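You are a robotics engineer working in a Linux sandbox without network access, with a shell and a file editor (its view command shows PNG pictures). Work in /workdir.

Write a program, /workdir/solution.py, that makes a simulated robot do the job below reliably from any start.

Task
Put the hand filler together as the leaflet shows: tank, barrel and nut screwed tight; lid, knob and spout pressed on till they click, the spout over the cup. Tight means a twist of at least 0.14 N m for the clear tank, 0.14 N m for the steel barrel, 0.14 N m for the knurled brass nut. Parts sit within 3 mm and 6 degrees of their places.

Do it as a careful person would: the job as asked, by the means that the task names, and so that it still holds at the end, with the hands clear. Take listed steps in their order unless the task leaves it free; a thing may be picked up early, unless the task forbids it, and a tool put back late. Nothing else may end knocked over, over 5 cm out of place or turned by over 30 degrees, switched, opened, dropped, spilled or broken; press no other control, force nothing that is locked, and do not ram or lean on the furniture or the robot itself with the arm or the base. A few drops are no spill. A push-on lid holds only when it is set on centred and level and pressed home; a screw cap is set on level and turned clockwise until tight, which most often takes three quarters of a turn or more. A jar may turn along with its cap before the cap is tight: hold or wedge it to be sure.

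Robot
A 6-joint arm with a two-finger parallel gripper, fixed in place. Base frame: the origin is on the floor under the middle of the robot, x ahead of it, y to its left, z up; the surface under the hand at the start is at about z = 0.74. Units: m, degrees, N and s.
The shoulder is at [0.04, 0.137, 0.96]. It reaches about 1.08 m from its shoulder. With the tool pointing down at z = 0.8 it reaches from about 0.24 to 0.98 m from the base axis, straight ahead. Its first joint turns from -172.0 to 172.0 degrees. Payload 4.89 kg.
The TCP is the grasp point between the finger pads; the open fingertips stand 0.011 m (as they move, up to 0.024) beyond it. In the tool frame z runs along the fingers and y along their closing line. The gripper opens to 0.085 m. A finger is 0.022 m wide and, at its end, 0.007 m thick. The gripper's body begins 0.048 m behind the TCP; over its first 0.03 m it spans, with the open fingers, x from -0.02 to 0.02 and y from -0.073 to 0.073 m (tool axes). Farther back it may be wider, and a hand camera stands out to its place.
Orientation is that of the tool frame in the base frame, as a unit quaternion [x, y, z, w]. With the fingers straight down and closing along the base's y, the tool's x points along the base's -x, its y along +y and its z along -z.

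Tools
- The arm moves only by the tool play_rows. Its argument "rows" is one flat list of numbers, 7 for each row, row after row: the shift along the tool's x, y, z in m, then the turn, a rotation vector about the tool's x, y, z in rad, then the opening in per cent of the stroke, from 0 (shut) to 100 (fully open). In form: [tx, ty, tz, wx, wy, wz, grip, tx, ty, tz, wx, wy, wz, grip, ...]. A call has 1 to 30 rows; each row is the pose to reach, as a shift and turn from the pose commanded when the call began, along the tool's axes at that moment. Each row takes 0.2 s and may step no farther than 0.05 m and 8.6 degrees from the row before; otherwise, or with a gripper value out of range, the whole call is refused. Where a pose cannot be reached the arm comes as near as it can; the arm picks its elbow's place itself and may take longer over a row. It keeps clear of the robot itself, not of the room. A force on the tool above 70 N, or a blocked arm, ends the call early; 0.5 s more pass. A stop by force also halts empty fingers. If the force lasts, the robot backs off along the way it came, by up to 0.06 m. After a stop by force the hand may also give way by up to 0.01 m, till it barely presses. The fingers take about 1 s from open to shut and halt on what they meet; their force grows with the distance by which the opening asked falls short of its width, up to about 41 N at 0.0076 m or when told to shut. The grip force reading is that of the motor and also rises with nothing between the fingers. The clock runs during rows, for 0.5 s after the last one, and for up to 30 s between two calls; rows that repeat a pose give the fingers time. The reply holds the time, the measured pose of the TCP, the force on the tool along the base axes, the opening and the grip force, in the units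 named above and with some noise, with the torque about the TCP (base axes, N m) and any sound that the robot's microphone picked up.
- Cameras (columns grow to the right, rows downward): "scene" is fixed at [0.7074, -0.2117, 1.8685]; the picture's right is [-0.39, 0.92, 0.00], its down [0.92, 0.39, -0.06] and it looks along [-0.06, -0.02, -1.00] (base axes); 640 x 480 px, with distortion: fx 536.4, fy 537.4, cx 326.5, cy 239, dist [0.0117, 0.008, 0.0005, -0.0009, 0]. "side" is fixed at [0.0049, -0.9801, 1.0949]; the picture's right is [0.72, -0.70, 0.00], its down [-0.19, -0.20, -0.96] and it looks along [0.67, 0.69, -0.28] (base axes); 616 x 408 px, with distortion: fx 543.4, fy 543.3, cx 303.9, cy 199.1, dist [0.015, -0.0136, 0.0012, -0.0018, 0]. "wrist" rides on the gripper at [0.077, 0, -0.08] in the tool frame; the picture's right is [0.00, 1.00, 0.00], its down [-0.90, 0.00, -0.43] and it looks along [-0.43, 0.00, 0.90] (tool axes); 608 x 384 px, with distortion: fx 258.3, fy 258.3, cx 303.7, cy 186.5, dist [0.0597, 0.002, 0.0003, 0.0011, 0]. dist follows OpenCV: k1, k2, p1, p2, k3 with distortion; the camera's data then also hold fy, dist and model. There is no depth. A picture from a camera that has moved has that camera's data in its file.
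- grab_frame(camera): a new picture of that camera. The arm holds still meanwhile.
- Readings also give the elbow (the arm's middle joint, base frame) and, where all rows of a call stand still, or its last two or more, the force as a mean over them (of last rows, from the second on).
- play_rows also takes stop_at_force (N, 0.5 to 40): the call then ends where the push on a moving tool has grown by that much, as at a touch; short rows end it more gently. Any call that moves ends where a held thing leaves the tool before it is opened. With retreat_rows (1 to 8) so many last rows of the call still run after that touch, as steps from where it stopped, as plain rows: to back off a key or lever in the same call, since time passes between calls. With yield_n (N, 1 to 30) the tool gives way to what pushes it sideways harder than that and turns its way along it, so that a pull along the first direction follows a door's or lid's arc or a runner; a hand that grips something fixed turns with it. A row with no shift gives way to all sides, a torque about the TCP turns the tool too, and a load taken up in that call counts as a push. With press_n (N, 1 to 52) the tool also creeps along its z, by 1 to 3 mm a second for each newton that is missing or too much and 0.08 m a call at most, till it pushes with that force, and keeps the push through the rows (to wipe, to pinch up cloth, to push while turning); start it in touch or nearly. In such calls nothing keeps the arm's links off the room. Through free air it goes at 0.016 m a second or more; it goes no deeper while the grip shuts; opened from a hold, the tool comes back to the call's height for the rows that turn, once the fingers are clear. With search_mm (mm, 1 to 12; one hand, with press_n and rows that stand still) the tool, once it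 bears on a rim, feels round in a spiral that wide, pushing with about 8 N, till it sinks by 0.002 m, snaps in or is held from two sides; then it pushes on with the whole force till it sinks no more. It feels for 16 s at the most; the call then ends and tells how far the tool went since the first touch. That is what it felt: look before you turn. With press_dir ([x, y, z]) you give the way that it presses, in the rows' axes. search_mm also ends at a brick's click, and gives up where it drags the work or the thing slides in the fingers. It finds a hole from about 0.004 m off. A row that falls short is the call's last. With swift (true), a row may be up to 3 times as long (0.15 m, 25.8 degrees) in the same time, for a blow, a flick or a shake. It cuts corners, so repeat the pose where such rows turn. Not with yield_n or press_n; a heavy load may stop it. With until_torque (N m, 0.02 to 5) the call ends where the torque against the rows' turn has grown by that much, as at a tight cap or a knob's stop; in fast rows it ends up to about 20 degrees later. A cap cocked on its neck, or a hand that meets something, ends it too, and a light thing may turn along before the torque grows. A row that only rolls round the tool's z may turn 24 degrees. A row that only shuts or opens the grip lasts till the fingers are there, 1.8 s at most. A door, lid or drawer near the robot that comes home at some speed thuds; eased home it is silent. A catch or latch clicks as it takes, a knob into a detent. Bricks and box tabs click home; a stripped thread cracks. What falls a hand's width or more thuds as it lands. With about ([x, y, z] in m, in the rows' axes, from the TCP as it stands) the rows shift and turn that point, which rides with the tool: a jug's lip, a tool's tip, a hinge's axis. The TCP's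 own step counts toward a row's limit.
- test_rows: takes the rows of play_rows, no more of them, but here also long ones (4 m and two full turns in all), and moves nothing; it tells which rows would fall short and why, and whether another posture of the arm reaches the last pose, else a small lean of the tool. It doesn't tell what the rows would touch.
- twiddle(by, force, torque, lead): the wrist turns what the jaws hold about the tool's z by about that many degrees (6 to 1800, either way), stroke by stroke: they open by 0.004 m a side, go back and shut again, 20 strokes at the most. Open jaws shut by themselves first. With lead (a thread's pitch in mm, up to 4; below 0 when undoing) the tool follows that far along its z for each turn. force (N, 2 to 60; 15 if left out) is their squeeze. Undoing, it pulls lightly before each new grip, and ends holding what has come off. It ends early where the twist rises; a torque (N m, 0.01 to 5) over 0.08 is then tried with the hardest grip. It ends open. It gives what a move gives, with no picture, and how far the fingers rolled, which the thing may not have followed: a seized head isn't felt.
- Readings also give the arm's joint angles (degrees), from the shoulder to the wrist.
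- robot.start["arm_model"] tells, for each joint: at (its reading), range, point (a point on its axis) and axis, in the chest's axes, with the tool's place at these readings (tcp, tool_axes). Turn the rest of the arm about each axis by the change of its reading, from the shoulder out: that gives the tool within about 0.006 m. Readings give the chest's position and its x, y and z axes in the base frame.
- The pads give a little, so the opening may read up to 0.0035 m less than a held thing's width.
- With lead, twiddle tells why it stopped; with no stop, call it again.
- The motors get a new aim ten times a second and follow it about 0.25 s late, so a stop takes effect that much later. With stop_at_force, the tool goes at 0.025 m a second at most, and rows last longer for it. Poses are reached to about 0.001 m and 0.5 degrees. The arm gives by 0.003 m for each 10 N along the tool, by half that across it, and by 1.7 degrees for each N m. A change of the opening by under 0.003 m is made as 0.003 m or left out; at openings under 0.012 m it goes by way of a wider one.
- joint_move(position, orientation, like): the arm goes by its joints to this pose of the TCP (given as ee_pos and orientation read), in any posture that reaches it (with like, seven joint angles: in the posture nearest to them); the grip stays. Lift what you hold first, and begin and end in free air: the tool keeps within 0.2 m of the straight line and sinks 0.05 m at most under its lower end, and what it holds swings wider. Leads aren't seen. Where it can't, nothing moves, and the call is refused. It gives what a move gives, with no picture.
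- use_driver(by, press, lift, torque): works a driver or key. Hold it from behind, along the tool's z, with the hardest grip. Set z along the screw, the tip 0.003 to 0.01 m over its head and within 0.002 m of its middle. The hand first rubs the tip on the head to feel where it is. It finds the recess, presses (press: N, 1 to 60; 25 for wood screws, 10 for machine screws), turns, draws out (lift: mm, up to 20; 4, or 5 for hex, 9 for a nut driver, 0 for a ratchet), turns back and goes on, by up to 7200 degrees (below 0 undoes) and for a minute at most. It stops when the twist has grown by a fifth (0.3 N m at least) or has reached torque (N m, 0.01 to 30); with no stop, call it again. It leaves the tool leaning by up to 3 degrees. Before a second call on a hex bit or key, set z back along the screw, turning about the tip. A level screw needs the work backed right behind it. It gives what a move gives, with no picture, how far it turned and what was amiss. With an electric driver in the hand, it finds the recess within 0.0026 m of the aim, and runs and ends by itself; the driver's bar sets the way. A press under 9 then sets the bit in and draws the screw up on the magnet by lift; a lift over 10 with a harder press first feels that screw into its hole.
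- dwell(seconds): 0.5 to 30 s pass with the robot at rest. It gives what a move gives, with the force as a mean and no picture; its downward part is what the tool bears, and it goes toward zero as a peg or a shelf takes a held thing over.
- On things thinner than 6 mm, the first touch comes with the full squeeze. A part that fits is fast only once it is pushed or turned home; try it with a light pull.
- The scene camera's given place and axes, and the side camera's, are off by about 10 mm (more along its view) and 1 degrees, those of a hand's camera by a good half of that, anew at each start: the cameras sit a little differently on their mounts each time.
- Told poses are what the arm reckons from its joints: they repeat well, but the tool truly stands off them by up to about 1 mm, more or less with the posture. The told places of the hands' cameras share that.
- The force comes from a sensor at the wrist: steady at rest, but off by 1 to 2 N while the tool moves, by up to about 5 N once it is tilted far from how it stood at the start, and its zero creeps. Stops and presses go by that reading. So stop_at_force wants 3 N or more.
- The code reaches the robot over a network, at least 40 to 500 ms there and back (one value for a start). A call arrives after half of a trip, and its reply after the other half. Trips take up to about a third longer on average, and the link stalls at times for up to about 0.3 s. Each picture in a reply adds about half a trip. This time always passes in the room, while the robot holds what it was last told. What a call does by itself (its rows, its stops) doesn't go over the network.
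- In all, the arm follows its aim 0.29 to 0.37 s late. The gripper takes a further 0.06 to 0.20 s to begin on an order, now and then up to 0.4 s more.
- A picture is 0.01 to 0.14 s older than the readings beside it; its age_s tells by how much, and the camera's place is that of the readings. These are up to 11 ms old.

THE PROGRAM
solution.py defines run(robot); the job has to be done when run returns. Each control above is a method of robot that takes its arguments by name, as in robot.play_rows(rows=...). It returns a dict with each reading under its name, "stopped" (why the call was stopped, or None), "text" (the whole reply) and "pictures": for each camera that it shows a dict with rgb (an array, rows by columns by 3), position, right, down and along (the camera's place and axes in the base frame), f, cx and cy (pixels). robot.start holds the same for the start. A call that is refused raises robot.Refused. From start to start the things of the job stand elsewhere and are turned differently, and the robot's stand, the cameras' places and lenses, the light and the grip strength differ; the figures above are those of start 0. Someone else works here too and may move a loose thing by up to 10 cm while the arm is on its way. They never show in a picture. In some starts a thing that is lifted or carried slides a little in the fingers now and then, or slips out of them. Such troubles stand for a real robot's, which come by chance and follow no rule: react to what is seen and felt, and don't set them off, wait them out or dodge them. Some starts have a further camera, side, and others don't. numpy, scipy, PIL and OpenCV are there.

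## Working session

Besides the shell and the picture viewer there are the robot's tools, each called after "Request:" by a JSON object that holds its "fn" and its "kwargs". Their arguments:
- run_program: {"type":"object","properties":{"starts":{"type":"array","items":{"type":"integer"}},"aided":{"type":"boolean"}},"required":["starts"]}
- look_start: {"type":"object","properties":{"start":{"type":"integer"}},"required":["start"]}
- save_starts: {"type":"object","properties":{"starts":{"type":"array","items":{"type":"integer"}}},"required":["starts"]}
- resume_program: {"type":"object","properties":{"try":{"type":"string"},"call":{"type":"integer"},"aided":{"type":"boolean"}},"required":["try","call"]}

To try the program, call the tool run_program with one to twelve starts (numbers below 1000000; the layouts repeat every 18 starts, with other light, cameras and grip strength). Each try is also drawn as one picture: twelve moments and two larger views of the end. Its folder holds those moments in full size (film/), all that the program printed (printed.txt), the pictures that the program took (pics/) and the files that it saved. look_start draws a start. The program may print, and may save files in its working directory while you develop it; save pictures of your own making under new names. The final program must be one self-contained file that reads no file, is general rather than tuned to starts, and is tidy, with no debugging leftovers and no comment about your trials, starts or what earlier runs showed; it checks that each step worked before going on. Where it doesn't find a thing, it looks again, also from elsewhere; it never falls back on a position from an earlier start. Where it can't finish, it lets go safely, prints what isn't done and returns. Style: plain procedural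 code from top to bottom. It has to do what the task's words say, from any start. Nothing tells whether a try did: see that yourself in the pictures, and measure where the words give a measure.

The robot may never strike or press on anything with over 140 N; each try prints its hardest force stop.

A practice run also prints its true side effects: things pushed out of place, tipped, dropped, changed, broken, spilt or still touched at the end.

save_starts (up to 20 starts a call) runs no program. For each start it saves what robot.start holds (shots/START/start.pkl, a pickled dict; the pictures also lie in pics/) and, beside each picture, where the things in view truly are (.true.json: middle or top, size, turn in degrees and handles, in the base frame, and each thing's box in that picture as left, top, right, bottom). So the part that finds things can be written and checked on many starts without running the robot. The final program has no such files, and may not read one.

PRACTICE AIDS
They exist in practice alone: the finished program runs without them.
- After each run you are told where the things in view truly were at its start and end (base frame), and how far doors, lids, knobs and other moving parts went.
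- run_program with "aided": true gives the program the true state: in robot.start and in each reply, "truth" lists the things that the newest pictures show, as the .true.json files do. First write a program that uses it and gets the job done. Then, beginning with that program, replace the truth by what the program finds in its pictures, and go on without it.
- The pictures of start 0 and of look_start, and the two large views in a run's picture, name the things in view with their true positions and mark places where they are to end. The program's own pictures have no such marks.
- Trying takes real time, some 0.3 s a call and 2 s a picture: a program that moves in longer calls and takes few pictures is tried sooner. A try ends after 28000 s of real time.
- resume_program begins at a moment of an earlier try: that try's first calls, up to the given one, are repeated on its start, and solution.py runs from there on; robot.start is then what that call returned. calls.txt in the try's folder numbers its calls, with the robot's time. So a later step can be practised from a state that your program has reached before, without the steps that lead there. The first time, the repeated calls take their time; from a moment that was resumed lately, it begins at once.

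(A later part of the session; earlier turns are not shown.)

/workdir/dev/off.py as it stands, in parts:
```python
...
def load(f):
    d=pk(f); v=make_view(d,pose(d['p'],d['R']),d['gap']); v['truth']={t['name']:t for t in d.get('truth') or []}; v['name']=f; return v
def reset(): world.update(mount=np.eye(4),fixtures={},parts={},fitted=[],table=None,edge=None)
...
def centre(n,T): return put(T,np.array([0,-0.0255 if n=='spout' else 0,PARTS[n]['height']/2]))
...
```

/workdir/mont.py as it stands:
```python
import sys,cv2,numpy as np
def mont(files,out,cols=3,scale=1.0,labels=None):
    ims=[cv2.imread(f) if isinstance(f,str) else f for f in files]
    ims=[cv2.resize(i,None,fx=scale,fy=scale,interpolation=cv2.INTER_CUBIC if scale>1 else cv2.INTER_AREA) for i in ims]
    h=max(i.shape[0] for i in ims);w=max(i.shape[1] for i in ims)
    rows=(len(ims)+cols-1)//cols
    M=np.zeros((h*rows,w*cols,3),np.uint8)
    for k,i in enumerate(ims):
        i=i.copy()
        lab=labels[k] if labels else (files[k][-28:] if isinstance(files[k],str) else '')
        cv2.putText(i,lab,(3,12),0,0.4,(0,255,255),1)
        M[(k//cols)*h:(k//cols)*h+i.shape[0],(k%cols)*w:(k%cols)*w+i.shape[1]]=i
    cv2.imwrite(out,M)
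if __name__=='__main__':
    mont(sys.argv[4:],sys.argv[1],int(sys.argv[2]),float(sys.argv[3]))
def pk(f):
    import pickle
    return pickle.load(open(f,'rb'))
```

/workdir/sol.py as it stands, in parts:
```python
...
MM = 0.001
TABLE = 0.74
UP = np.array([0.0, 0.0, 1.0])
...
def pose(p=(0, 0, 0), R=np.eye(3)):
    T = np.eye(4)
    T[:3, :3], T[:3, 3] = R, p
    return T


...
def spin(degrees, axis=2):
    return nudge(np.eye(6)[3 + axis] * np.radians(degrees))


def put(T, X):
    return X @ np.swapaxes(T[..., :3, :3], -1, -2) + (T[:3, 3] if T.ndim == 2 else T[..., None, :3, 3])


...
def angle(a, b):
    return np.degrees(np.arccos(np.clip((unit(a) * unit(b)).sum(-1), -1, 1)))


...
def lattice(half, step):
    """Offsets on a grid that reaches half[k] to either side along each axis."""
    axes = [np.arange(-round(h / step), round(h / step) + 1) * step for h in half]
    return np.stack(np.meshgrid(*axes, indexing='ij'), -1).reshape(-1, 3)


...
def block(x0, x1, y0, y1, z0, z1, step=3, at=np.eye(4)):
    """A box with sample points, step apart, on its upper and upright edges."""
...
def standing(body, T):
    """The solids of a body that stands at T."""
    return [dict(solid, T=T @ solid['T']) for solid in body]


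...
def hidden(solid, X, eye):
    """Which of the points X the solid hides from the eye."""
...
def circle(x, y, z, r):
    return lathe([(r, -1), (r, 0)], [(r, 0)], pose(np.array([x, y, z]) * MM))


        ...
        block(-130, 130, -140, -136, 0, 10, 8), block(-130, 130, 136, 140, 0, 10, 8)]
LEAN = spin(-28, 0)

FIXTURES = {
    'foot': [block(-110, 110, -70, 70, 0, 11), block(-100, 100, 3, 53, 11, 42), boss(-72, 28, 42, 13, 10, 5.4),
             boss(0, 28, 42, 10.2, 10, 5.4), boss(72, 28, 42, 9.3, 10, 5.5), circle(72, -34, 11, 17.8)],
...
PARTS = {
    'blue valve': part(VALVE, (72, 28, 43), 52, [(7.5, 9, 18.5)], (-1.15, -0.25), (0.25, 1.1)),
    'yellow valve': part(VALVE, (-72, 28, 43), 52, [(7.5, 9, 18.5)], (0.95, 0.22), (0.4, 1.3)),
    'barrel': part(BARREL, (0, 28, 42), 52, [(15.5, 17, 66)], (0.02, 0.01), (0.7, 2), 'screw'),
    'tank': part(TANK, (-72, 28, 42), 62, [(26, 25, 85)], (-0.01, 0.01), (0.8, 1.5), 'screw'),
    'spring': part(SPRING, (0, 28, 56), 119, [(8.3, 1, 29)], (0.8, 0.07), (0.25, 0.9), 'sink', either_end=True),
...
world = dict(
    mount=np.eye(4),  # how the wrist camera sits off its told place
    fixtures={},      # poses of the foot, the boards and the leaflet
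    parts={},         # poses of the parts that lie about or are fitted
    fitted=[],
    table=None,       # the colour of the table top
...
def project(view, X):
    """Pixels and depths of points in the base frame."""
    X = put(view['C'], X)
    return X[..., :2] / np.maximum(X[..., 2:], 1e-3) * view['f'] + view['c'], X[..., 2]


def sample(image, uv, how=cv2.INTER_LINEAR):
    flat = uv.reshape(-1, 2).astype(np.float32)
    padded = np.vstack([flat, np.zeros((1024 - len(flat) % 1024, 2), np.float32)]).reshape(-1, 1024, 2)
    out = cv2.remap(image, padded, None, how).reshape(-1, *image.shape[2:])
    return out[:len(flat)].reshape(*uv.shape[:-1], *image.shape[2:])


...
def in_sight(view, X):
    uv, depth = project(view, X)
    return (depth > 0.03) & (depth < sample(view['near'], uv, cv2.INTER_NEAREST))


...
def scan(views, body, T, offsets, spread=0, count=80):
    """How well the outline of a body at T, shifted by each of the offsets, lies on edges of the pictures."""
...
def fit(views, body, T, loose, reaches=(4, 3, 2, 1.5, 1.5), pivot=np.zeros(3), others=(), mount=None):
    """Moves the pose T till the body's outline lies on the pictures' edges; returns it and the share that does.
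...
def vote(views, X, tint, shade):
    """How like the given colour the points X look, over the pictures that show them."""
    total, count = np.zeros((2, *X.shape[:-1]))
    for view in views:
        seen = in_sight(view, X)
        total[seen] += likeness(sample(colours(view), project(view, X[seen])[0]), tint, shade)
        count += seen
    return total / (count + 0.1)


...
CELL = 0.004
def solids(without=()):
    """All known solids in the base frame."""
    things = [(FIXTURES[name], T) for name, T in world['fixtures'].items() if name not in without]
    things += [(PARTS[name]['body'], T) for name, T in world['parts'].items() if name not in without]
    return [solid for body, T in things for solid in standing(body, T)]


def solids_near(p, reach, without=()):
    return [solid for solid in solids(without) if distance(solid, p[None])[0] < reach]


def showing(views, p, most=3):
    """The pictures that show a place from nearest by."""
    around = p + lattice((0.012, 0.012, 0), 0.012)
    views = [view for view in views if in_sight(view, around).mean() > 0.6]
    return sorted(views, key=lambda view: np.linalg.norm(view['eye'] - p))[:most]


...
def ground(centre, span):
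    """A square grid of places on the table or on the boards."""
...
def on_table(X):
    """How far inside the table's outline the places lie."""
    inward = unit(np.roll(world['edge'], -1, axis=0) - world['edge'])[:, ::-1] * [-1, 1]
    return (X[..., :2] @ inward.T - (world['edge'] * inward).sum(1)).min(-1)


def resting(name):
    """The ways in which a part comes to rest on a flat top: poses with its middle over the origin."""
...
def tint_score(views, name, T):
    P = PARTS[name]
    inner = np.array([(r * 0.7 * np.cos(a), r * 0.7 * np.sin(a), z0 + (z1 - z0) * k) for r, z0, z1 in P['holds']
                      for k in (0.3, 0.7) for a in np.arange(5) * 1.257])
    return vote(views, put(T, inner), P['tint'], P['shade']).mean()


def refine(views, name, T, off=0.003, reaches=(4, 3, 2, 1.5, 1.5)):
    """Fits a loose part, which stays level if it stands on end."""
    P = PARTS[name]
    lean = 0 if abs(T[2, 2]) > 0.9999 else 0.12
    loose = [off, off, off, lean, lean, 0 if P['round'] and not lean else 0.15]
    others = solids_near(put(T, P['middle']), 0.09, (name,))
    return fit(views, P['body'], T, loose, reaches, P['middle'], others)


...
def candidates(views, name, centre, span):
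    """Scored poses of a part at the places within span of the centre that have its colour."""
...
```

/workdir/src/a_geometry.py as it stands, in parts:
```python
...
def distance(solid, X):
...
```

```bash
cd /workdir && cat dev/off.py t7.py bld.sh; ls; ls runs | head -80
```

```text
import sys,glob,pickle,time; sys.path[:0]=['/workdir']
from sol import *
import sol
from mont import mont,pk
np.set_printoptions(precision=4,suppress=True,linewidth=200)
TN={'blue valve':'blue valve','yellow valve':'yellow valve','barrel':'steel barrel','tank':'clear tank','spring':'brass spring','strainer':'green strainer','piston':'piston','lid':'black tank lid','nut':'knurled brass nut','ring':'red stop ring','knob':'black palm knob','cup':'orange drip cup','spout':'white spout','foot':'filler foot','parts board':'filler parts board','fittings board':'filler fittings board','leaflet':'hand filler leaflet'}
def load(f):
    d=pk(f); v=make_view(d,pose(d['p'],d['R']),d['gap']); v['truth']={t['name']:t for t in d.get('truth') or []}; v['name']=f; return v
def reset(): world.update(mount=np.eye(4),fixtures={},parts={},fitted=[],table=None,edge=None)
def draw(v,things,scale=1.5,box=None,gamma=0.8):
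    im=(255*(v['image'][:,:,::-1]/255)**gamma).astype(np.uint8); x0=y0=0
    if box is not None:
        uv=project(v,box)[0]; x0,y0=np.clip(uv.min(0)-14,0,[590,370]).astype(int); x1,y1=np.maximum(uv.max(0)+14,[x0+10,y0+10]).astype(int); im=im[y0:y1,x0:x1]; scale=scale/max(im.shape[:2])
    im=cv2.resize(im,None,fx=scale,fy=scale,interpolation=cv2.INTER_CUBIC)
    for body,T in things:
        X=put(T,outline(body,put(inv(T),v['eye']))[0]); X=X[in_sight(v,X)]
        for u in (project(v,X)[0]-[x0,y0]+0.5)*scale-0.5: cv2.circle(im,tuple((u*16).astype(int).tolist()),10,(255,0,255),-1,cv2.LINE_AA,4)
    return im
def things(): return [(FIXTURES[n],T) for n,T in world['fixtures'].items()]+[(PARTS[n]['body'],T) for n,T in world['parts'].items()]
def centre(n,T): return put(T,np.array([0,-0.0255 if n=='spout' else 0,PARTS[n]['height']/2]))
def yaw(T): return np.degrees(np.arctan2(T[1,0],T[0,0]))
wrap=lambda a:(a+180)%360-180
RUNS=sorted(glob.glob('/workdir/runs/00[678]_*'))
from dev.off import *
ims=[]; W={}
for d in RUNS:
    reset(); t0=time.time()
    V=[load(f) for f in sorted(glob.glob(d+'/*survey.pkl'))]; F=[load(f) for f in sorted(glob.glob(d+'/*foot.pkl'))]
    T={}
    for v in V+F: T.update(v['truth'])
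    c=np.array(T['filler foot']['centre']); az=bearing(c)[0]
    A,s=find_fixture([V[2]],'foot',place_at(az+8,0.66),0.2,np.arange(0,360,6)); world['fixtures']['foot']=A
    msg='%s foot %.2f err %s %.1f'%(d[-10:],s,((A[:3,3]-c)[:2]*1000).round(1),wrap(yaw(A)-T['filler foot']['yaw']))
    s=calibrate(F+V[2:4]); A=world['fixtures']['foot']; [place_view(v) for v in V]
    msg+=' cal %.2f %s'%(s,((A[:3,3]-[*c[:2],.74])*1000).round(1))
    learn_table(V)
    for n,da in (('parts board',29),('fittings board',-21)):
        p=place_at(az+da,0.7); B,s=find_fixture(showing(V,p,3),n,p,0.26,np.arange(0,360,4)); world['fixtures'][n]=B; t=T[TN[n]]
        msg+=' | %s %.2f %s %.1f rel %.0f %.2f'%(n[:3],s,((B[:3,3]-t['centre'])[:2]*1000).round(1),wrap(yaw(B)-t['yaw']),bearing(B[:3,3])[0]-az,bearing(B[:3,3])[1])
    p=place_at(az+5,bearing(c)[1]+0.16); B,s=find_fixture(V[1:5],'leaflet',p,0.16,az-90+np.arange(-45,45,3)); world['fixtures']['leaflet']=B; t=T[TN['leaflet']]
    msg+=' | leaf %.2f %s %.1f'%(s,(put(inv(B),np.array(t['centre']))*1000).round(0),wrap(yaw(B)-t['yaw']))
    print(msg,'%.0fs'%(time.time()-t0),flush=True); W[d]=pickle.loads(pickle.dumps(world))
    if len(ims)<6:
        v=V[2 if len(ims)%2 else 4]; im=draw(v,things()); uv=project(v,np.c_[world['edge'],0*world['edge'][:,0]+.74])[0]; cv2.polylines(im,[(uv*1.5).astype(np.int32)],True,(0,0,255)); ims.append(im)
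mont(ims,'v/a.png',2); pickle.dump(W,open('worlds.pkl','wb'))
#!/bin/sh
cd /workdir; cat src/[a-z]_*.py > ${1:-solution.py}
bld.sh
cal.pkl
dev
exp.py
mont.py
pics
poses.pkl
runs
shots
sol.py
solution.py
src
start0
t1.py
t2.py
t3.py
t4.py
t5.py
t6.py
t7.py
v
worlds.pkl
002_start5
003_start5
004_start4
006_start10
007_start36
007_start37
007_start38
007_start39
007_start42
007_start43
008_start40
008_start41
008_start44
008_start45
008_start47
008_start48
008_start49
008_start50
008_start51
008_start52
008_start53
009_start10
010_start10
011_start10
012_start10
013_start10
014_start10
015_start10
016_start10
017_start10
018_start10
```

```bash
cd /workdir && cat dev/lib2.py | head -150; cat exp.py | head -120; cat mont.py
```

```text
def tip(gap): return 0.011-0.044+np.sqrt(0.0575**2-(gap/2-0.0055)**2)
def pc(gap): return float(np.clip(gap/0.085*100,0,100))
def say(tag,r=None):
    r=r or S['r']
    print('%-14s t=%.1f p=%s F=%s T=%s gap=%.4f gf=%.1f stop=%s'%(tag,r['clock'],np.round(np.array(r['ee_pos'])*1000,1),r['force'],r['wrist_torque'],r['finger_gap'],r['grasp_force'],(r['stopped'] or '')[:70]),'')
    ex=[l for l in r['text'].split('\n') if not l.startswith(('clock','ee_pos','orientation','force','wrist_torque','finger_gap','grasp_force','joint angles','elbow','chest','joints allow','stopped'))]
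    ex=[l for l in ex if not l.startswith('mean')]
    if ex: print('      ',' | '.join(ex)[:600])
def tr(*names):
    for n in names:
        t=[v for k,v in S['T'].items() if n in k][0]; print('   truth',t['name'],t['centre'],t.get('yaw'),t.get('tilt'),t['foot_top_z'])
def cen(n): return np.array([v for k,v in S['T'].items() if n in k][0]['centre'])
def sync(): S['cp'],S['cR']=S['p'].copy(),S['R'].copy()
def call(rows,**kw):
    r=note(S['robot'].play_rows(rows=[float(x) for row in rows for x in row],**kw)); return r
def grip(gap,n=1):
    S['g']=pc(gap); return call([[0,0,0,0,0,0,S['g']]]*n)
def port(x,y=0.028):
    t=S['T']['filler foot']; return np.array(t['centre'])*[1,1,0]+rz(t['yaw'])@[x,y,0]
def top_pick(n,ztip,width,R=None,squeeze=0.0,clear=0.012):
    c=cen(n); R=down(azi(c)) if R is None else R
    p=np.array([c[0],c[1],ztip])-R[:,2]*tip(width)
    travel(p-R[:,2]*0.08,R,g=pc(width+clear),z=0.95,hold=1)
    move(p,hold=2); say('at '+n)
    grip(squeeze); say('shut')
    move(p+[0,0,0.05],hold=1); snap('held_'+n.replace(' ','_')); say('lifted'); tr(n)
def lower(dz,f=4,**kw):
    n=int(np.ceil(dz/0.005)); v=S['cR'].T@[0,0,-dz]
    r=call([[*(v*k/n),0,0,0,S['g']] for k in range(1,n+1)],stop_at_force=f,**kw)
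    if r['stopped'] or S['p'][2]>S['cp'][2]-dz+0.002: sync()
    else: S['cp']=S['cp']-[0,0,dz]
    say('lower'); return r
def ramp(step=0.0015,fmax=32,n=14):
    for k in range(n):
        v=S['cR'].T@[0,0,-step]
        r=call([[*v,0,0,0,S['g']]]*3); S['cp']=S['cp']-[0,0,step]
        ex=[l for l in r['text'].split('\n') if not l.startswith(('clock','ee_pos','orientation','force','wrist_torque','finger_gap','grasp_force','joint angles','elbow','chest','joints allow','mean'))]
        print('    ramp z %.1f F %s %s'%(S['p'][2]*1000,r['force'],ex or ''))
        if r['force'][2]>fmax: break
def run(robot):
    begin(robot)
    snap('s','scene'); snap('s','side')
    top_pick('cup',0.746+0.036-0.016,0.040)
    q=port(0.072,-0.034); R=down(5+90-180)
    travel(q+[0,0,0.752+0.020+0.004+tip(0.04)],R,z=0.97); snap('over'); tr('cup')
    lower(0.02); snap('in'); tr('cup')
    grip(0.05); move(S['cp']+[0,0,0.08]); snap('after'); tr('cup')
    t=S['T']['white spout']; c=np.array(t['centre'])+rz(t['yaw'])@[0,0.0255,0]; c[2]=0.746+0.032
    R=down(t['yaw']+90,20); p=c-R[:,2]*(tip(0.03)-0.011)
    travel(p-R[:,2]*0.07,R,g=pc(0.042),z=0.97); move(p,hold=2); say('at'); grip(0); say('shut'); move(p+[0,0,0.05]); snap('held'); tr('spout')
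    dyaw=5-t['yaw']; R=rz(dyaw)@R; q=port(0.072)+[0,0,0.802+0.032+0.004]; p=q-R[:,2]*(tip(0.03)-0.011)
    travel(p,R,z=0.97); snap('over'); tr('spout')
    ramp(0.002,25,30); snap('in'); tr('spout')
    grip(0.044); move(S['cp']+[0,0,0.15]); snap('after'); tr('spout')
import sys,cv2,numpy as np
def mont(files,out,cols=3,scale=1.0,labels=None):
    ims=[cv2.imread(f) if isinstance(f,str) else f for f in files]
    ims=[cv2.resize(i,None,fx=scale,fy=scale,interpolation=cv2.INTER_CUBIC if scale>1 else cv2.INTER_AREA) for i in ims]
    h=max(i.shape[0] for i in ims);w=max(i.shape[1] for i in ims)
    rows=(len(ims)+cols-1)//cols
    M=np.zeros((h*rows,w*cols,3),np.uint8)
    for k,i in enumerate(ims):
        i=i.copy()
        lab=labels[k] if labels else (files[k][-28:] if isinstance(files[k],str) else '')
        cv2.putText(i,lab,(3,12),0,0.4,(0,255,255),1)
        M[(k//cols)*h:(k//cols)*h+i.shape[0],(k%cols)*w:(k%cols)*w+i.shape[1]]=i
    cv2.imwrite(out,M)
if __name__=='__main__':
    mont(sys.argv[4:],sys.argv[1],int(sys.argv[2]),float(sys.argv[3]))
def pk(f):
    import pickle
    return pickle.load(open(f,'rb'))
```

View /workdir/start0/pics/000_scene.png

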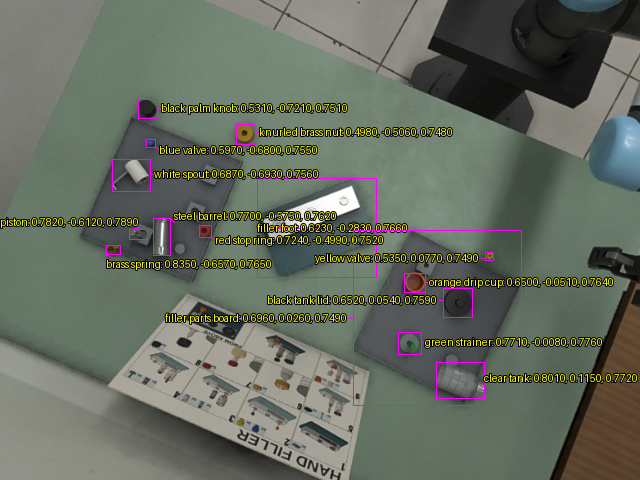

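```bash
cd /workdir && ./bld.sh sol.py && ls runs/007_start36 | head -60 && cat > t8.py <<'E'
from dev.off import *
W=pickle.load(open('worlds.pkl','rb'))
sel=RUNS[int(sys.argv[1])::int(sys.argv[2])]
for d in sel:
    reset(); world.update(W[d]); t0=time.time()
    V=[load(f) for f in sorted(glob.glob(d+'/*survey.pkl'))]
    T={}
    for v in V: T.update(v['truth'])
    print(d)
    for n in PARTS:
        t1=time.time()
        c=candidates(V,n,world['fixtures']['foot'][:3,3],0.72)
        t=T.get(TN[n])
        if t is None: print('  ',n,'no truth'); continue
        e=[np.linalg.norm(centre(n,A)-t['centre'])*1000 for A,s in c]
        ok=bool(c) and e[0]<6
        wrong=[s for (A,s),x in zip(c,e) if x>25]
        print('   %-13s %s'%(n,'  ' if ok else 'XX'),' '.join('%.2f(%.0f,%.0f)'%(s,x,angle(A[:3,2],UP)) for (A,s),x in list(zip(c,e))[:4]),'| wrong %.2f'%max(wrong+[0]),'tilt',t.get('tilt'),'%.1fs'%(time.time()-t1),flush=True)
E
(python t8.py 0 6 > o1.txt 2>&1 & python t8.py 3 6 > o2.txt 2>&1; wait); cat o1.txt o2.txt
```

```text
01_survey.pkl
02_survey.pkl
03_survey.pkl
04_survey.pkl
05_survey.pkl
06_survey.pkl
07_survey.pkl
08_foot.pkl
09_foot.pkl
10_foot.pkl
11_foot.pkl
12_yellow_valve.pkl
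13_yellow_valve.pkl
14_black_tank_lid.pkl
15_black_tank_lid.pkl
16_orange_drip_cup.pkl
17_orange_drip_cup.pkl
18_green_strainer.pkl
19_green_strainer.pkl
20_clear_tank.pkl
21_clear_tank.pkl
22_steel_barrel.pkl
23_steel_barrel.pkl
24_piston.pkl
25_piston.pkl
26_brass_spring.pkl
27_brass_spring.pkl
28_white_spout.pkl
29_white_spout.pkl
30_red_stop_ring.pkl
31_red_stop_ring.pkl
32_blue_valve.pkl
33_blue_valve.pkl
34_knurled_brass_nut.pkl
35_knurled_brass_nut.pkl
36_black_palm_knob.pkl
37_black_palm_knob.pkl
calls.txt
film
film.png
pics
printed.txt
solution.py
/workdir/runs/006_start10
   blue valve       0.41(1,0) 0.30(3,180) 0.30(2,75) 0.27(4,91) | wrong 0.00 tilt 0 0.9s
   yellow valve     0.60(1,0) 0.41(4,180) 0.37(3,73) 0.31(747,0) | wrong 0.31 tilt 0 1.3s
   barrel        XX 0.23(127,91) 0.23(365,0) 0.21(129,0) 0.20(446,91) | wrong 0.23 tilt 89 1.2s
   tank             0.40(0,0) 0.28(2,180) 0.15(215,89) 0.13(399,91) | wrong 0.15 tilt 0 1.1s
   spring        XX 0.45(13,90) 0.44(13,90) 0.43(6,0) 0.43(1088,90) | wrong 0.43 tilt 0 0.4s
   strainer         0.46(2,0) | wrong 0.00 tilt 0 0.5s
   piston        XX 0.18(93,180) 0.18(80,0) 0.16(216,93) 0.13(179,0) | wrong 0.18 tilt 0 1.7s
   lid              0.47(2,0) 0.27(7,180) 0.09(635,0) 0.08(627,180) | wrong 0.09 tilt 0 0.5s
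   nut              0.45(0,0) 0.36(563,96) 0.31(369,90) 0.30(369,91) | wrong 0.36 tilt 0 0.5s
   ring             0.55(1,0) 0.31(6,91) 0.24(8,90) 0.17(500,90) | wrong 0.17 tilt 0 0.5s
   knob             0.45(1,0) 0.33(1,180) 0.19(633,90) 0.17(633,0) | wrong 0.19 tilt 0 1.6s
   cup              0.55(1,0) 0.50(2,180) 0.28(2,84) | wrong 0.00 tilt 0 0.5s
   spout            0.61(1,0) 0.47(47,0) 0.44(5,180) 0.38(51,180) | wrong 0.47 tilt 0 3.1s
/workdir/runs/007_start43
   blue valve       0.41(1,0) 0.18(2,180) | wrong 0.00 tilt 0 0.9s
   yellow valve     0.56(1,0) 0.42(418,90) 0.36(406,88) 0.36(418,0) | wrong 0.42 tilt 0 1.2s
   barrel           0.35(2,87) 0.27(207,89) 0.27(3,92) 0.26(216,91) | wrong 0.27 tilt 91 1.4s
   tank             0.44(1,89) 0.21(1,93) 0.16(774,93) 0.14(18,180) | wrong 0.16 tilt 90 1.7s
   spring           0.42(2,93) 0.42(2,88) 0.23(188,91) 0.23(188,89) | wrong 0.23 tilt 90 0.6s
   strainer         0.48(2,0) | wrong 0.00 tilt 0 0.8s
   piston        XX 0.28(98,92) 0.24(107,180) 0.21(601,93) 0.18(78,0) | wrong 0.28 tilt 0 1.5s
   lid              0.42(1,0) 0.22(4,180) 0.11(771,0) 0.11(769,180) | wrong 0.11 tilt 0 0.6s
   nut              0.62(1,0) 0.39(1,180) 0.15(188,91) 0.15(185,92) | wrong 0.15 tilt 1 0.7s
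   ring             0.64(3,0) 0.44(7,92) 0.44(7,89) | wrong 0.00 tilt 0 0.3s
   knob             0.38(1,0) 0.31(1,180) 0.22(6,89) 0.20(7,91) | wrong 0.15 tilt 0 0.9s
   cup              0.56(1,0) 0.39(2,180) | wrong 0.00 tilt 0 0.8s
   spout            0.47(4,91) 0.37(49,93) 0.36(51,88) 0.34(7,88) | wrong 0.37 tilt 90 4.2s
/workdir/runs/008_start48
   blue valve       0.43(1,0) 0.26(2,90) 0.25(2,180) 0.25(5,90) | wrong 0.00 tilt 0 1.1s
   yellow valve     0.67(1,0) 0.39(3,180) 0.27(577,74) 0.25(578,91) | wrong 0.27 tilt 0 1.9s
   barrel           0.44(1,92) 0.33(1,87) 0.26(500,89) 0.23(426,92) | wrong 0.26 tilt 91 2.1s
   tank             0.38(2,90) 0.19(7,96) 0.16(235,92) 0.11(538,180) | wrong 0.16 tilt 90 2.2s
   spring        XX 0.39(997,90) 0.39(997,90) 0.37(9,90) 0.37(9,90) | wrong 0.39 tilt 43 0.7s
   strainer         0.55(1,0) | wrong 0.00 tilt 0 0.5s
   piston        XX 0.18(624,92) 0.18(665,0) 0.18(625,91) 0.17(627,94) | wrong 0.18 tilt 0 1.7s
   lid              0.48(2,0) 0.28(5,180) 0.13(763,180) 0.10(763,0) | wrong 0.13 tilt 0 0.4s
   nut              0.73(1,0) 0.38(1,180) 0.26(216,89) 0.18(573,91) | wrong 0.26 tilt 0 1.2s
   ring             0.63(1,0) 0.35(234,92) 0.35(234,89) 0.24(235,0) | wrong 0.35 tilt 0 0.6s
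   knob             0.41(0,0) 0.31(0,180) 0.17(769,0) 0.16(770,92) | wrong 0.17 tilt 0 1.1s
   cup              0.61(1,0) 0.39(1,180) | wrong 0.00 tilt 0 0.7s
   spout         XX 0.46(7,91) 0.41(10,90) 0.40(50,90) 0.38(50,91) | wrong 0.40 tilt 90 4.0s
/workdir/runs/007_start38
   blue valve       0.47(0,0) 0.30(3,180) 0.29(3,73) 0.28(3,90) | wrong 0.00 tilt 0 1.2s
   yellow valve     0.68(1,0) 0.40(3,73) 0.35(727,180) 0.34(730,72) | wrong 0.35 tilt 0 1.4s
   barrel           0.44(1,91) 0.40(546,93) 0.32(1,87) 0.31(192,92) | wrong 0.40 tilt 89 1.8s
   tank             0.37(2,89) 0.20(11,89) 0.12(560,180) 0.12(565,89) | wrong 0.12 tilt 90 1.9s
   spring           0.53(1,0) 0.47(1099,90) 0.47(1099,90) 0.45(1106,90) | wrong 0.47 tilt 0 0.4s
   strainer         0.48(1,0) 0.48(1,0) | wrong 0.00 tilt 0 0.8s
   piston        XX 0.30(160,92) 0.19(541,91) 0.17(540,0) 0.17(547,93) | wrong 0.30 tilt 0 2.1s
   lid              0.47(0,0) 0.20(4,180) 0.00(386,180) 0.00(401,0) | wrong 0.00 tilt 0 0.5s
   nut              0.75(0,0) 0.42(1,180) 0.19(246,88) 0.16(248,90) | wrong 0.19 tilt 0 0.9s
   ring             0.72(1,0) | wrong 0.00 tilt 0 0.5s
   knob             0.44(1,0) 0.35(1,180) 0.20(723,89) 0.16(740,0) | wrong 0.20 tilt 0 1.1s
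   cup              0.51(1,0) 0.38(2,180) 0.24(2,85) | wrong 0.00 tilt 0 0.4s
   spout         XX 0.49(11,92) 0.49(10,88) 0.43(52,88) 0.38(52,92) | wrong 0.43 tilt 90 5.0s
/workdir/runs/008_start44
   blue valve       0.36(3,0) 0.27(2,89) 0.20(1,180) 0.19(3,72) | wrong 0.00 tilt 0 0.9s
   yellow valve     0.57(4,0) 0.33(8,180) 0.29(19,72) 0.26(19,73) | wrong 0.17 tilt 0 1.0s
   barrel           0.32(3,89) 0.31(902,92) 0.28(621,90) 0.26(901,92) | wrong 0.31 tilt 91 1.2s
   tank             0.39(3,89) 0.16(4,90) 0.15(434,89) 0.14(420,90) | wrong 0.15 tilt 90 1.8s
   spring           0.43(2,0) 0.35(1010,90) 0.34(986,90) 0.34(986,90) | wrong 0.35 tilt 0 0.6s
   strainer         0.43(2,0) | wrong 0.00 tilt 0 0.5s
   piston        XX 0.15(587,93) 0.14(604,94) 0.14(583,92) 0.13(585,93) | wrong 0.15 tilt 0 1.9s
   lid              0.43(4,0) 0.29(3,180) 0.10(756,0) 0.07(750,180) | wrong 0.10 tilt 0 0.5s
   nut              0.35(4,0) 0.16(8,180) 0.14(187,86) 0.14(580,93) | wrong 0.14 tilt 0 1.2s
   ring             0.57(4,0) 0.40(608,91) 0.40(608,89) 0.39(7,90) | wrong 0.40 tilt 0 0.4s
   knob             0.35(1,0) 0.28(2,180) 0.20(765,87) 0.18(765,93) | wrong 0.20 tilt 0 1.0s
   cup              0.49(4,0) 0.34(3,180) | wrong 0.00 tilt 0 0.4s
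   spout         XX 0.36(11,91) 0.34(544,87) 0.34(544,87) 0.32(12,90) | wrong 0.34 tilt 90 3.8s
/workdir/runs/008_start51
   blue valve       0.42(0,0) 0.26(3,180) | wrong 0.00 tilt 0 0.7s
   yellow valve     0.58(1,0) 0.32(1,90) 0.31(2,72) 0.23(600,73) | wrong 0.23 tilt 0 1.5s
   barrel        XX 0.26(145,88) 0.26(145,89) 0.23(683,89) 0.23(683,89) | wrong 0.26 tilt 91 1.7s
   tank             0.40(1,91) 0.21(2,89) 0.10(663,92) 0.10(662,180) | wrong 0.10 tilt 91 2.6s
   spring           0.51(0,0) 0.45(9,90) 0.44(9,90) 0.38(464,0) | wrong 0.38 tilt 0 0.5s
   strainer         0.45(1,0) | wrong 0.00 tilt 0 0.4s
   piston        XX 0.23(759,0) 0.19(192,0) 0.19(192,0) 0.16(750,93) | wrong 0.23 tilt 0 2.1s
   lid              0.31(3,0) 0.21(5,180) 0.10(615,0) 0.07(622,180) | wrong 0.10 tilt 0 0.7s
   nut              0.43(1,0) 0.37(368,90) 0.33(673,97) 0.26(672,91) | wrong 0.37 tilt 0 0.7s
   ring             0.50(1,0) 0.38(7,91) 0.38(7,89) 0.20(537,92) | wrong 0.20 tilt 0 0.9s
   knob             0.37(1,0) 0.30(1,180) 0.21(625,89) 0.17(629,0) | wrong 0.21 tilt 0 1.0s
   cup              0.49(1,0) 0.38(1,180) | wrong 0.00 tilt 0 0.4s
   spout         XX 0.19(666,0) 0.18(671,89) 0.17(665,180) 0.17(672,0) | wrong 0.19 tilt 90 2.9s
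```

```bash
cd /workdir && cat > t9.py <<'E'
from dev.off import *
W=pickle.load(open('worlds.pkl','rb'))
ims=[]
for d,n in ((RUNS[0],'barrel'),(RUNS[15],'spout'),(RUNS[12],'spring')):
    reset(); world.update(W[d])
    V=[load(f) for f in sorted(glob.glob(d+'/*survey.pkl'))]
    T={}
    for v in V: T.update(v['truth'])
    X=ground(world['fixtures']['foot'][:3,3],0.72); P=PARTS[n]
    lifted = X + UP * np.clip(P['height'] / 2, 0.008, 0.02)
    tot=np.zeros(X.shape); cnt=np.zeros(X.shape[:2])
    for v in V:
        s=in_sight(v,lifted); tot[s]+=sample(v['image'],project(v,lifted[s])[0]); cnt+=s
    im=(tot/(cnt[...,None]+1e-3))[:,:,::-1].clip(0,255).astype(np.uint8); im[on_table(X)<0]//=2
    like=vote(V,lifted,P['tint'],P['shade'])*(on_table(X)>-0.01)
    for solid in solids((n,)):
        some = like > 0.05
        like[some] *= distance(solid, lifted[some]) > 0.002
    L=cv2.cvtColor((like*255).astype(np.uint8),cv2.COLOR_GRAY2BGR)
    c=((np.array(T[TN[n]]['centre'])-X[0,0])/CELL)[:2].astype(int); cv2.circle(L,(c[1],c[0]),16,(0,0,255))
    ims+=[cv2.resize(im[60:300],None,fx=2,fy=2),cv2.resize(L[60:300],None,fx=2,fy=2)]
mont(ims,'v/a.png',2)
E
python t9.py
```

```text
(no output)
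```

View /workdir/v/a.png

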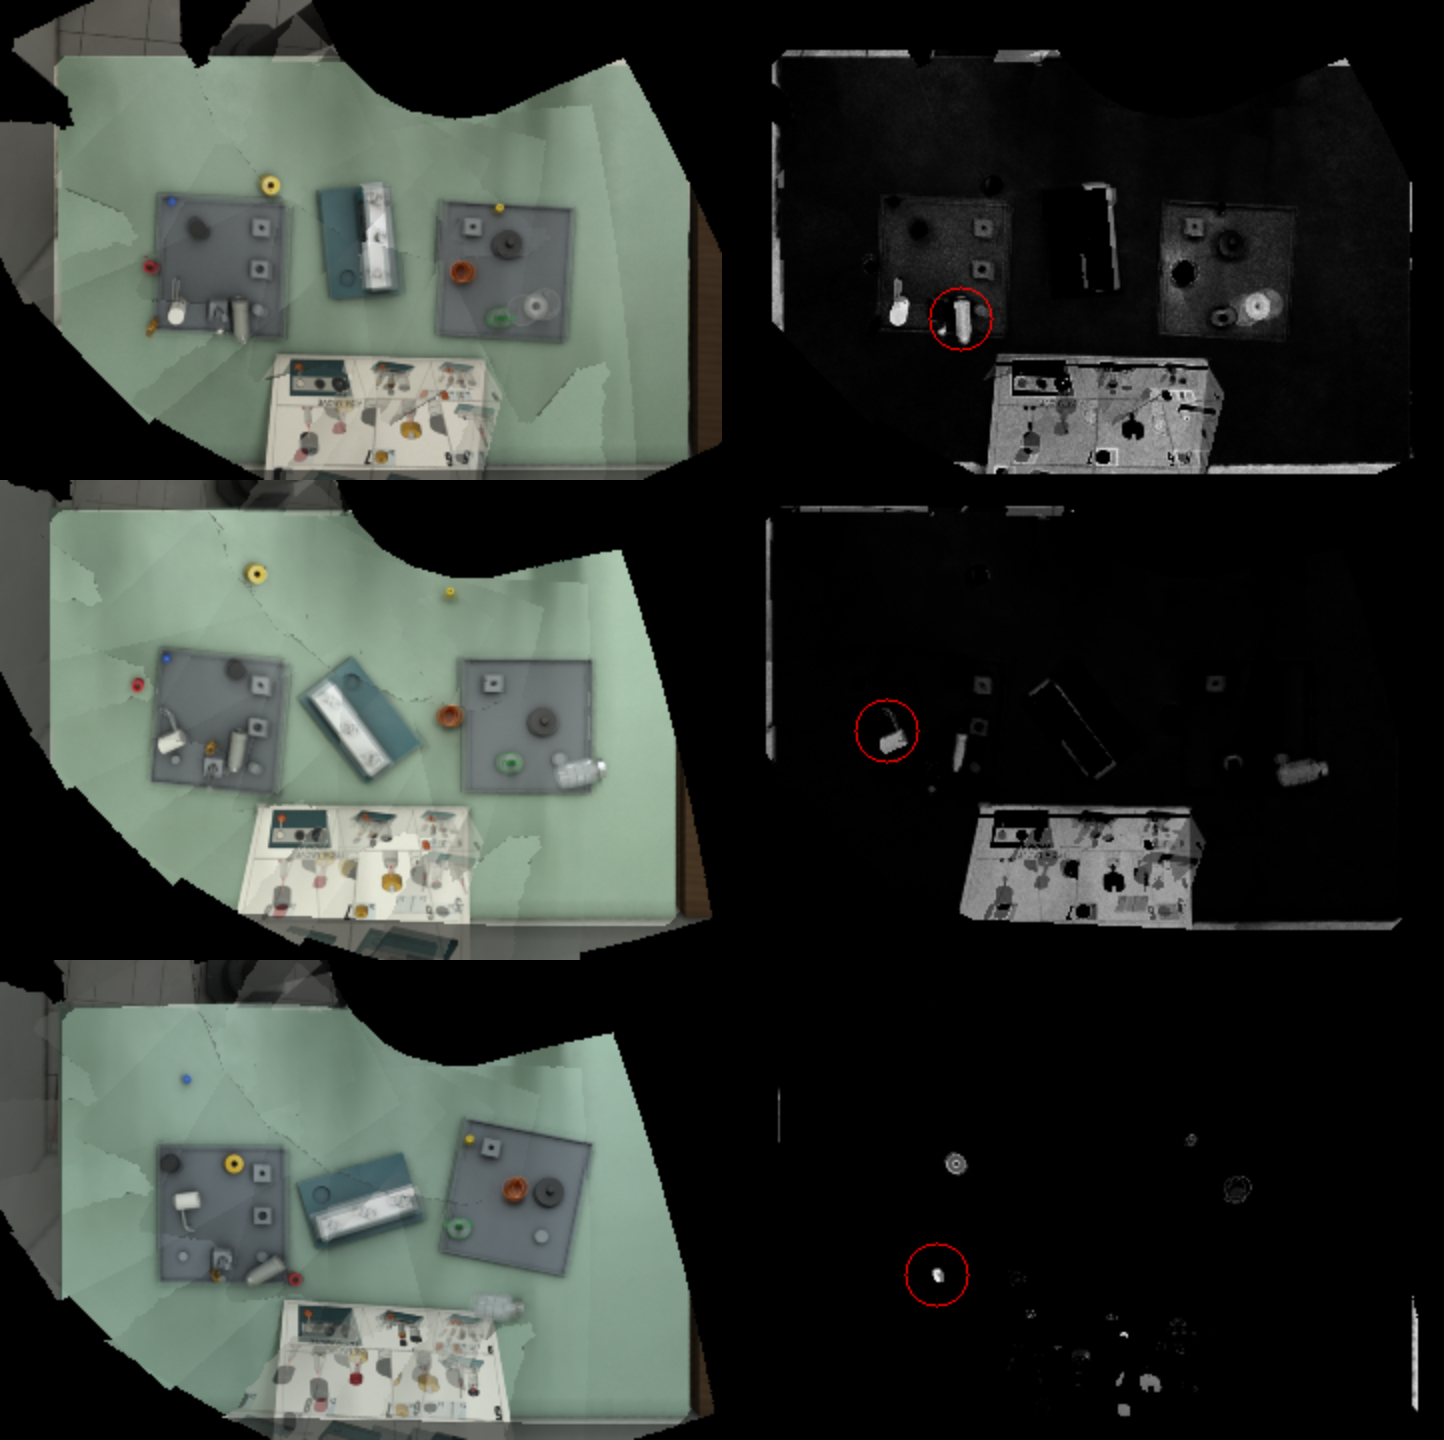

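```bash
cd /workdir && python - <<'E'
import re
s=open('src/c_vision.py').read()
s=s.replace("""        seen = in_sight(view, X)
        total[seen]""","""        seen = in_sight(view, X)
        if 'leaflet' in world['fixtures']:
            seen[seen] = ~hidden(standing([SHADE], world['fixtures']['leaflet'])[0], X[seen], view['eye'])
        total[seen]""")
open('src/c_vision.py','w').write(s)
s=open('src/b_things.py').read()
s=s.replace("""LEAN = spin(-28, 0)
""","""LEAN = spin(-28, 0)
SHADE = block(-216, 216, -3, 2, 0, 310, 999, LEAN)  # the leaflet with a margin, as it hides the table
PISTON_HOLDER = np.array([0, 85, 8]) * MM
""")
open('src/b_things.py','w').write(s)
s=open('src/d_finding.py').read()
i=s.index('def refine(')
s=s[:i]+'''def refine(views, name, T, off=0.003, reaches=(4, 3, 2, 1.5, 1.5), level=True):
    """Fits a part's pose; one that stands on end stays level, unless told otherwise."""
    P = PARTS[name]
    lean = 0 if level and abs(T[2, 2]) > 0.9999 else 0.12
    loose = [off, off, off, lean, lean, 0 if P['round'] and not lean else 0.15]
    others = solids_near(put(T, P['middle']), 0.09, (name,))
    return fit(views, P['body'], T, loose, reaches, P['middle'], others)


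def poses_at(views, name, p, span, turns, spread=1):
    """Fits of a part within span of the place p, from the turns that look most promising."""
    P = PARTS[name]
    offsets = lattice(span, 0.003)
    tried = []
    for turn in turns:
        yaws = [0] if P['round'] and abs(turn[2, 2]) > 0.9999 else range(0, 360, 10 if P['height'] > 0.04 else 15)
        scores = np.array([scan(views, P['body'], pose(p) @ spin(yaw) @ turn, offsets, spread) for yaw in yaws])
        best = scores.max(1)
        peaks = np.flatnonzero(best >= ndimage.maximum_filter1d(best, 3, mode='wrap'))
        tried += [(best[k], pose(p + offsets[scores[k].argmax()]) @ spin(yaws[k]) @ turn)
                  for k in peaks[np.argsort(-best[peaks])][:2]]
    tried.sort(key=lambda t: -t[0])
    return [refine(views, name, T) for score, T in tried[:6] if score > 0.7 * tried[0][0]]


def ranked(views, name, fits):
    """The fits, best first, weighed by the part's colour and by whether it could rest so."""
    P = PARTS[name]
    weighed = []
    for T, score in fits:
        X = put(T, P['skin'])
        under = min([X[:, 2].min() - TABLE] + [distance(solid, X).min() for solid in solids_near(X.mean(0), 0.07, (name,))])
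        plain = min(abs(angle(T[:3, 2], UP) - angle(turn[:3, 2], UP)) for turn in resting(name)) < 4
        held_up = 1 if name == 'piston' else 1 / (1 + (under / 0.006) ** 2)
        weighed.append((T, score * tint_score(views, name, T) ** 0.5 * held_up * (1 if plain else 0.9)))
    return sorted(weighed, key=lambda f: -f[1])


def candidates(views, name, centre, span):
    """Scored poses of a part at the places within span of the centre that have its colour."""
    P = PARTS[name]
    X = ground(centre, span)
    lifted = X + UP * np.clip(P['height'] / 2, 0.008, 0.02)
    like = vote(views, lifted, P['tint'], P['shade']) * (on_table(X) > 0.012)
    for solid in solids((name,)):
        some = like > 0.05
        like[some] *= distance(solid, lifted[some]) > 0.002
    like = ndimage.gaussian_filter(like, P['holds'][:, 0].max() / CELL / 2)
    peaks = np.argwhere((like >= ndimage.maximum_filter(like, 11)) & (like > max(0.06, 0.3 * like.max())))
    found = []
    for i, j in sorted(peaks, key=lambda ij: -like[tuple(ij)])[:4]:
        near = showing(views, lifted[i, j])
        reach = 0.008 + 0.3 * max(P['height'], P['radius'])
        found += ranked(near, name, poses_at(near, name, X[i, j], (reach, reach, 0), resting(name)))[:1]
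    if name == 'piston' and 'fittings board' in world['fixtures']:
        T = world['fixtures']['fittings board'] @ pose(PISTON_HOLDER)
        near = showing(views, put(T, P['middle']))
        found += ranked(near, name, [refine(near, name, T, 0.002)]) if near else []
    return sorted(found, key=lambda f: -f[1])


def study(views, name, guess):
    """The pose and the score of a part that close pictures show near the guess, however it lies."""
    P = PARTS[name]
    middle = put(guess, P['middle'])
    fits = [refine(views, name, guess), refine(views, name, guess, level=False)]
    turns = [pose(R=turn[:3, :3]) @ pose(-P['middle']) for turn in resting(name)]
    if P['round']:
        turns += [spin(lean, 1) @ pose(-P['middle']) for lean in range(15, 90 if P['either_end'] else 180, 15)]
    fits += poses_at(views, name, middle, (0.009, 0.009, 0.006), turns, 2)
    return ranked(views, name, fits)[0]
'''
open('src/d_finding.py','w').write(s)
E
./bld.sh sol.py; cat > t8.py <<'E'
from dev.off import *
W=pickle.load(open('worlds.pkl','rb'))
sel=RUNS[int(sys.argv[1])::int(sys.argv[2])]
ORDER=['cup','lid','strainer','ring','nut','knob','blue valve','yellow valve','spout','tank','barrel','piston','spring']
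out={}
for d in sel:
    reset(); world.update(W[d]); t0=time.time()
    V=[load(f) for f in sorted(glob.glob(d+'/*survey.pkl'))]
    T={}
    for v in V: T.update(v['truth'])
    for n in ORDER:
        t1=time.time()
        c=candidates(V,n,world['fixtures']['foot'][:3,3],0.72)
        if c: world['parts'][n]=c[0][0]
        t=T.get(TN[n])
        e=[np.linalg.norm(centre(n,A)-t['centre'])*1000 for A,s in c]
        wrong=[s for (A,s),x in zip(c,e) if x>25]
        out[d,n]=dict(e=e[0] if c else 999,s=c[0][1] if c else 0,wrong=max(wrong+[0]),t=time.time()-t1,tilt=t.get('tilt'))
    for n in ORDER:
        C=[load(f) for f in sorted(glob.glob(d+'/*_'+TN[n].replace(' ','_')+'.pkl'))][:2]
        t=C[0]['truth'].get(TN[n]) or T[TN[n]]; t1=time.time()
        if n not in world['parts']: continue
        A,s=study(C,n,world['parts'][n]); world['parts'][n]=A
        out[d,n].update(A=A,e2=(centre(n,A)-t['centre'])*1000,s2=s,lean=angle(A[:3,2],UP),tilt=t.get('tilt'),t2=time.time()-t1,truth=t)
    out[d]=pickle.loads(pickle.dumps(world))
pickle.dump(out,open('o%s.pkl'%sys.argv[1],'wb'))
E
cat > t8r.py <<'E'
from dev.off import *
O={**pk('o0.pkl'),**pk('o1.pkl')}
for n in PARTS:
    R=[(d,O[d,n]) for d in RUNS if (d,n) in O]
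    good=[r for d,r in R if r['e']<20]
    print('%-13s survey ok %d/%d s %.2f..%.2f wrong max %.2f t %.1f | close s %.2f..%.2f err med %.1f t %.1f'%(n,len(good),len(R),min(r['s'] for r in good),max(r['s'] for r in good),max(r['wrong'] for d,r in R),np.mean([r['t'] for d,r in R]),min(r['s2'] for r in good),max(r['s2'] for r in good),np.median([np.linalg.norm(r['e2']) for r in good]),np.mean([r['t2'] for r in good])))
    for d,r in R:
        if r['e']>20 or np.linalg.norm(r['e2'])>2.2 or abs(r['lean']-r['tilt'])>3: print('        ',d[-7:],'e %.0f s %.2f wrong %.2f'%(r['e'],r['s'],r['wrong']),'e2',r.get('e2',np.zeros(3)).round(1),'s2 %.2f lean %.0f tilt %s'%(r.get('s2',0),r.get('lean',0),r['tilt']))
E
export OMP_NUM_THREADS=1 OPENBLAS_NUM_THREADS=1; time (python t8.py 0 2 & python t8.py 1 2; wait); python t8r.py
```

```text
Traceback (most recent call last):
  File "/workdir/t8.py", line 23, in <module>
    A,s=study(C,n,world['parts'][n]); world['parts'][n]=A
        ~~~~~^^^^^^^^^^^^^^^^^^^^^^^
  File "/workdir/sol.py", line 669, in study
    fits += poses_at(views, name, middle, (0.009, 0.009, 0.006), turns, 2)
            ~~~~~~~~^^^^^^^^^^^^^^^^^^^^^^^^^^^^^^^^^^^^^^^^^^^^^^^^^^^^^^
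  File "/workdir/sol.py", line 616, in poses_at
    scores = np.array([scan(views, P['body'], pose(p) @ spin(yaw) @ turn, offsets, spread) for yaw in yaws])
                       ~~~~^^^^^^^^^^^^^^^^^^^^^^^^^^^^^^^^^^^^^^^^^^^^^^^^^^^^^^^^^^^^^^^
  File "/workdir/sol.py", line 408, in scan
    heading = np.round(np.arctan2(way[k, 0], -way[k, 1]) / np.pi * 12).astype(int) % 12
                                  ~~~^^^^^^
IndexError: index 316 is out of bounds for axis 0 with size 316
Traceback (most recent call last):
  File "/workdir/t8.py", line 23, in <module>
    A,s=study(C,n,world['parts'][n]); world['parts'][n]=A
        ~~~~~^^^^^^^^^^^^^^^^^^^^^^^
  File "/workdir/sol.py", line 669, in study
    fits += poses_at(views, name, middle, (0.009, 0.009, 0.006), turns, 2)
            ~~~~~~~~^^^^^^^^^^^^^^^^^^^^^^^^^^^^^^^^^^^^^^^^^^^^^^^^^^^^^^
  File "/workdir/sol.py", line 616, in poses_at
    scores = np.array([scan(views, P['body'], pose(p) @ spin(yaw) @ turn, offsets, spread) for yaw in yaws])
                       ~~~~^^^^^^^^^^^^^^^^^^^^^^^^^^^^^^^^^^^^^^^^^^^^^^^^^^^^^^^^^^^^^^^
  File "/workdir/sol.py", line 408, in scan
    heading = np.round(np.arctan2(way[k, 0], -way[k, 1]) / np.pi * 12).astype(int) % 12
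                                  ~~~^^^^^^
IndexError: index 316 is out of bounds for axis 0 with size 316

real	3m13.463s
user	4m18.476s
sys	0m2.259s
Traceback (most recent call last):
  File "/workdir/t8r.py", line 2, in <module>
    O={**pk('o0.pkl'),**pk('o1.pkl')}
         ~~^^^^^^^^^^
  File "/workdir/mont.py", line 18, in pk
    return pickle.load(open(f,'rb'))
                       ~~~~^^^^^^^^
FileNotFoundError: [Errno 2] No such file or directory: 'o0.pkl'
```

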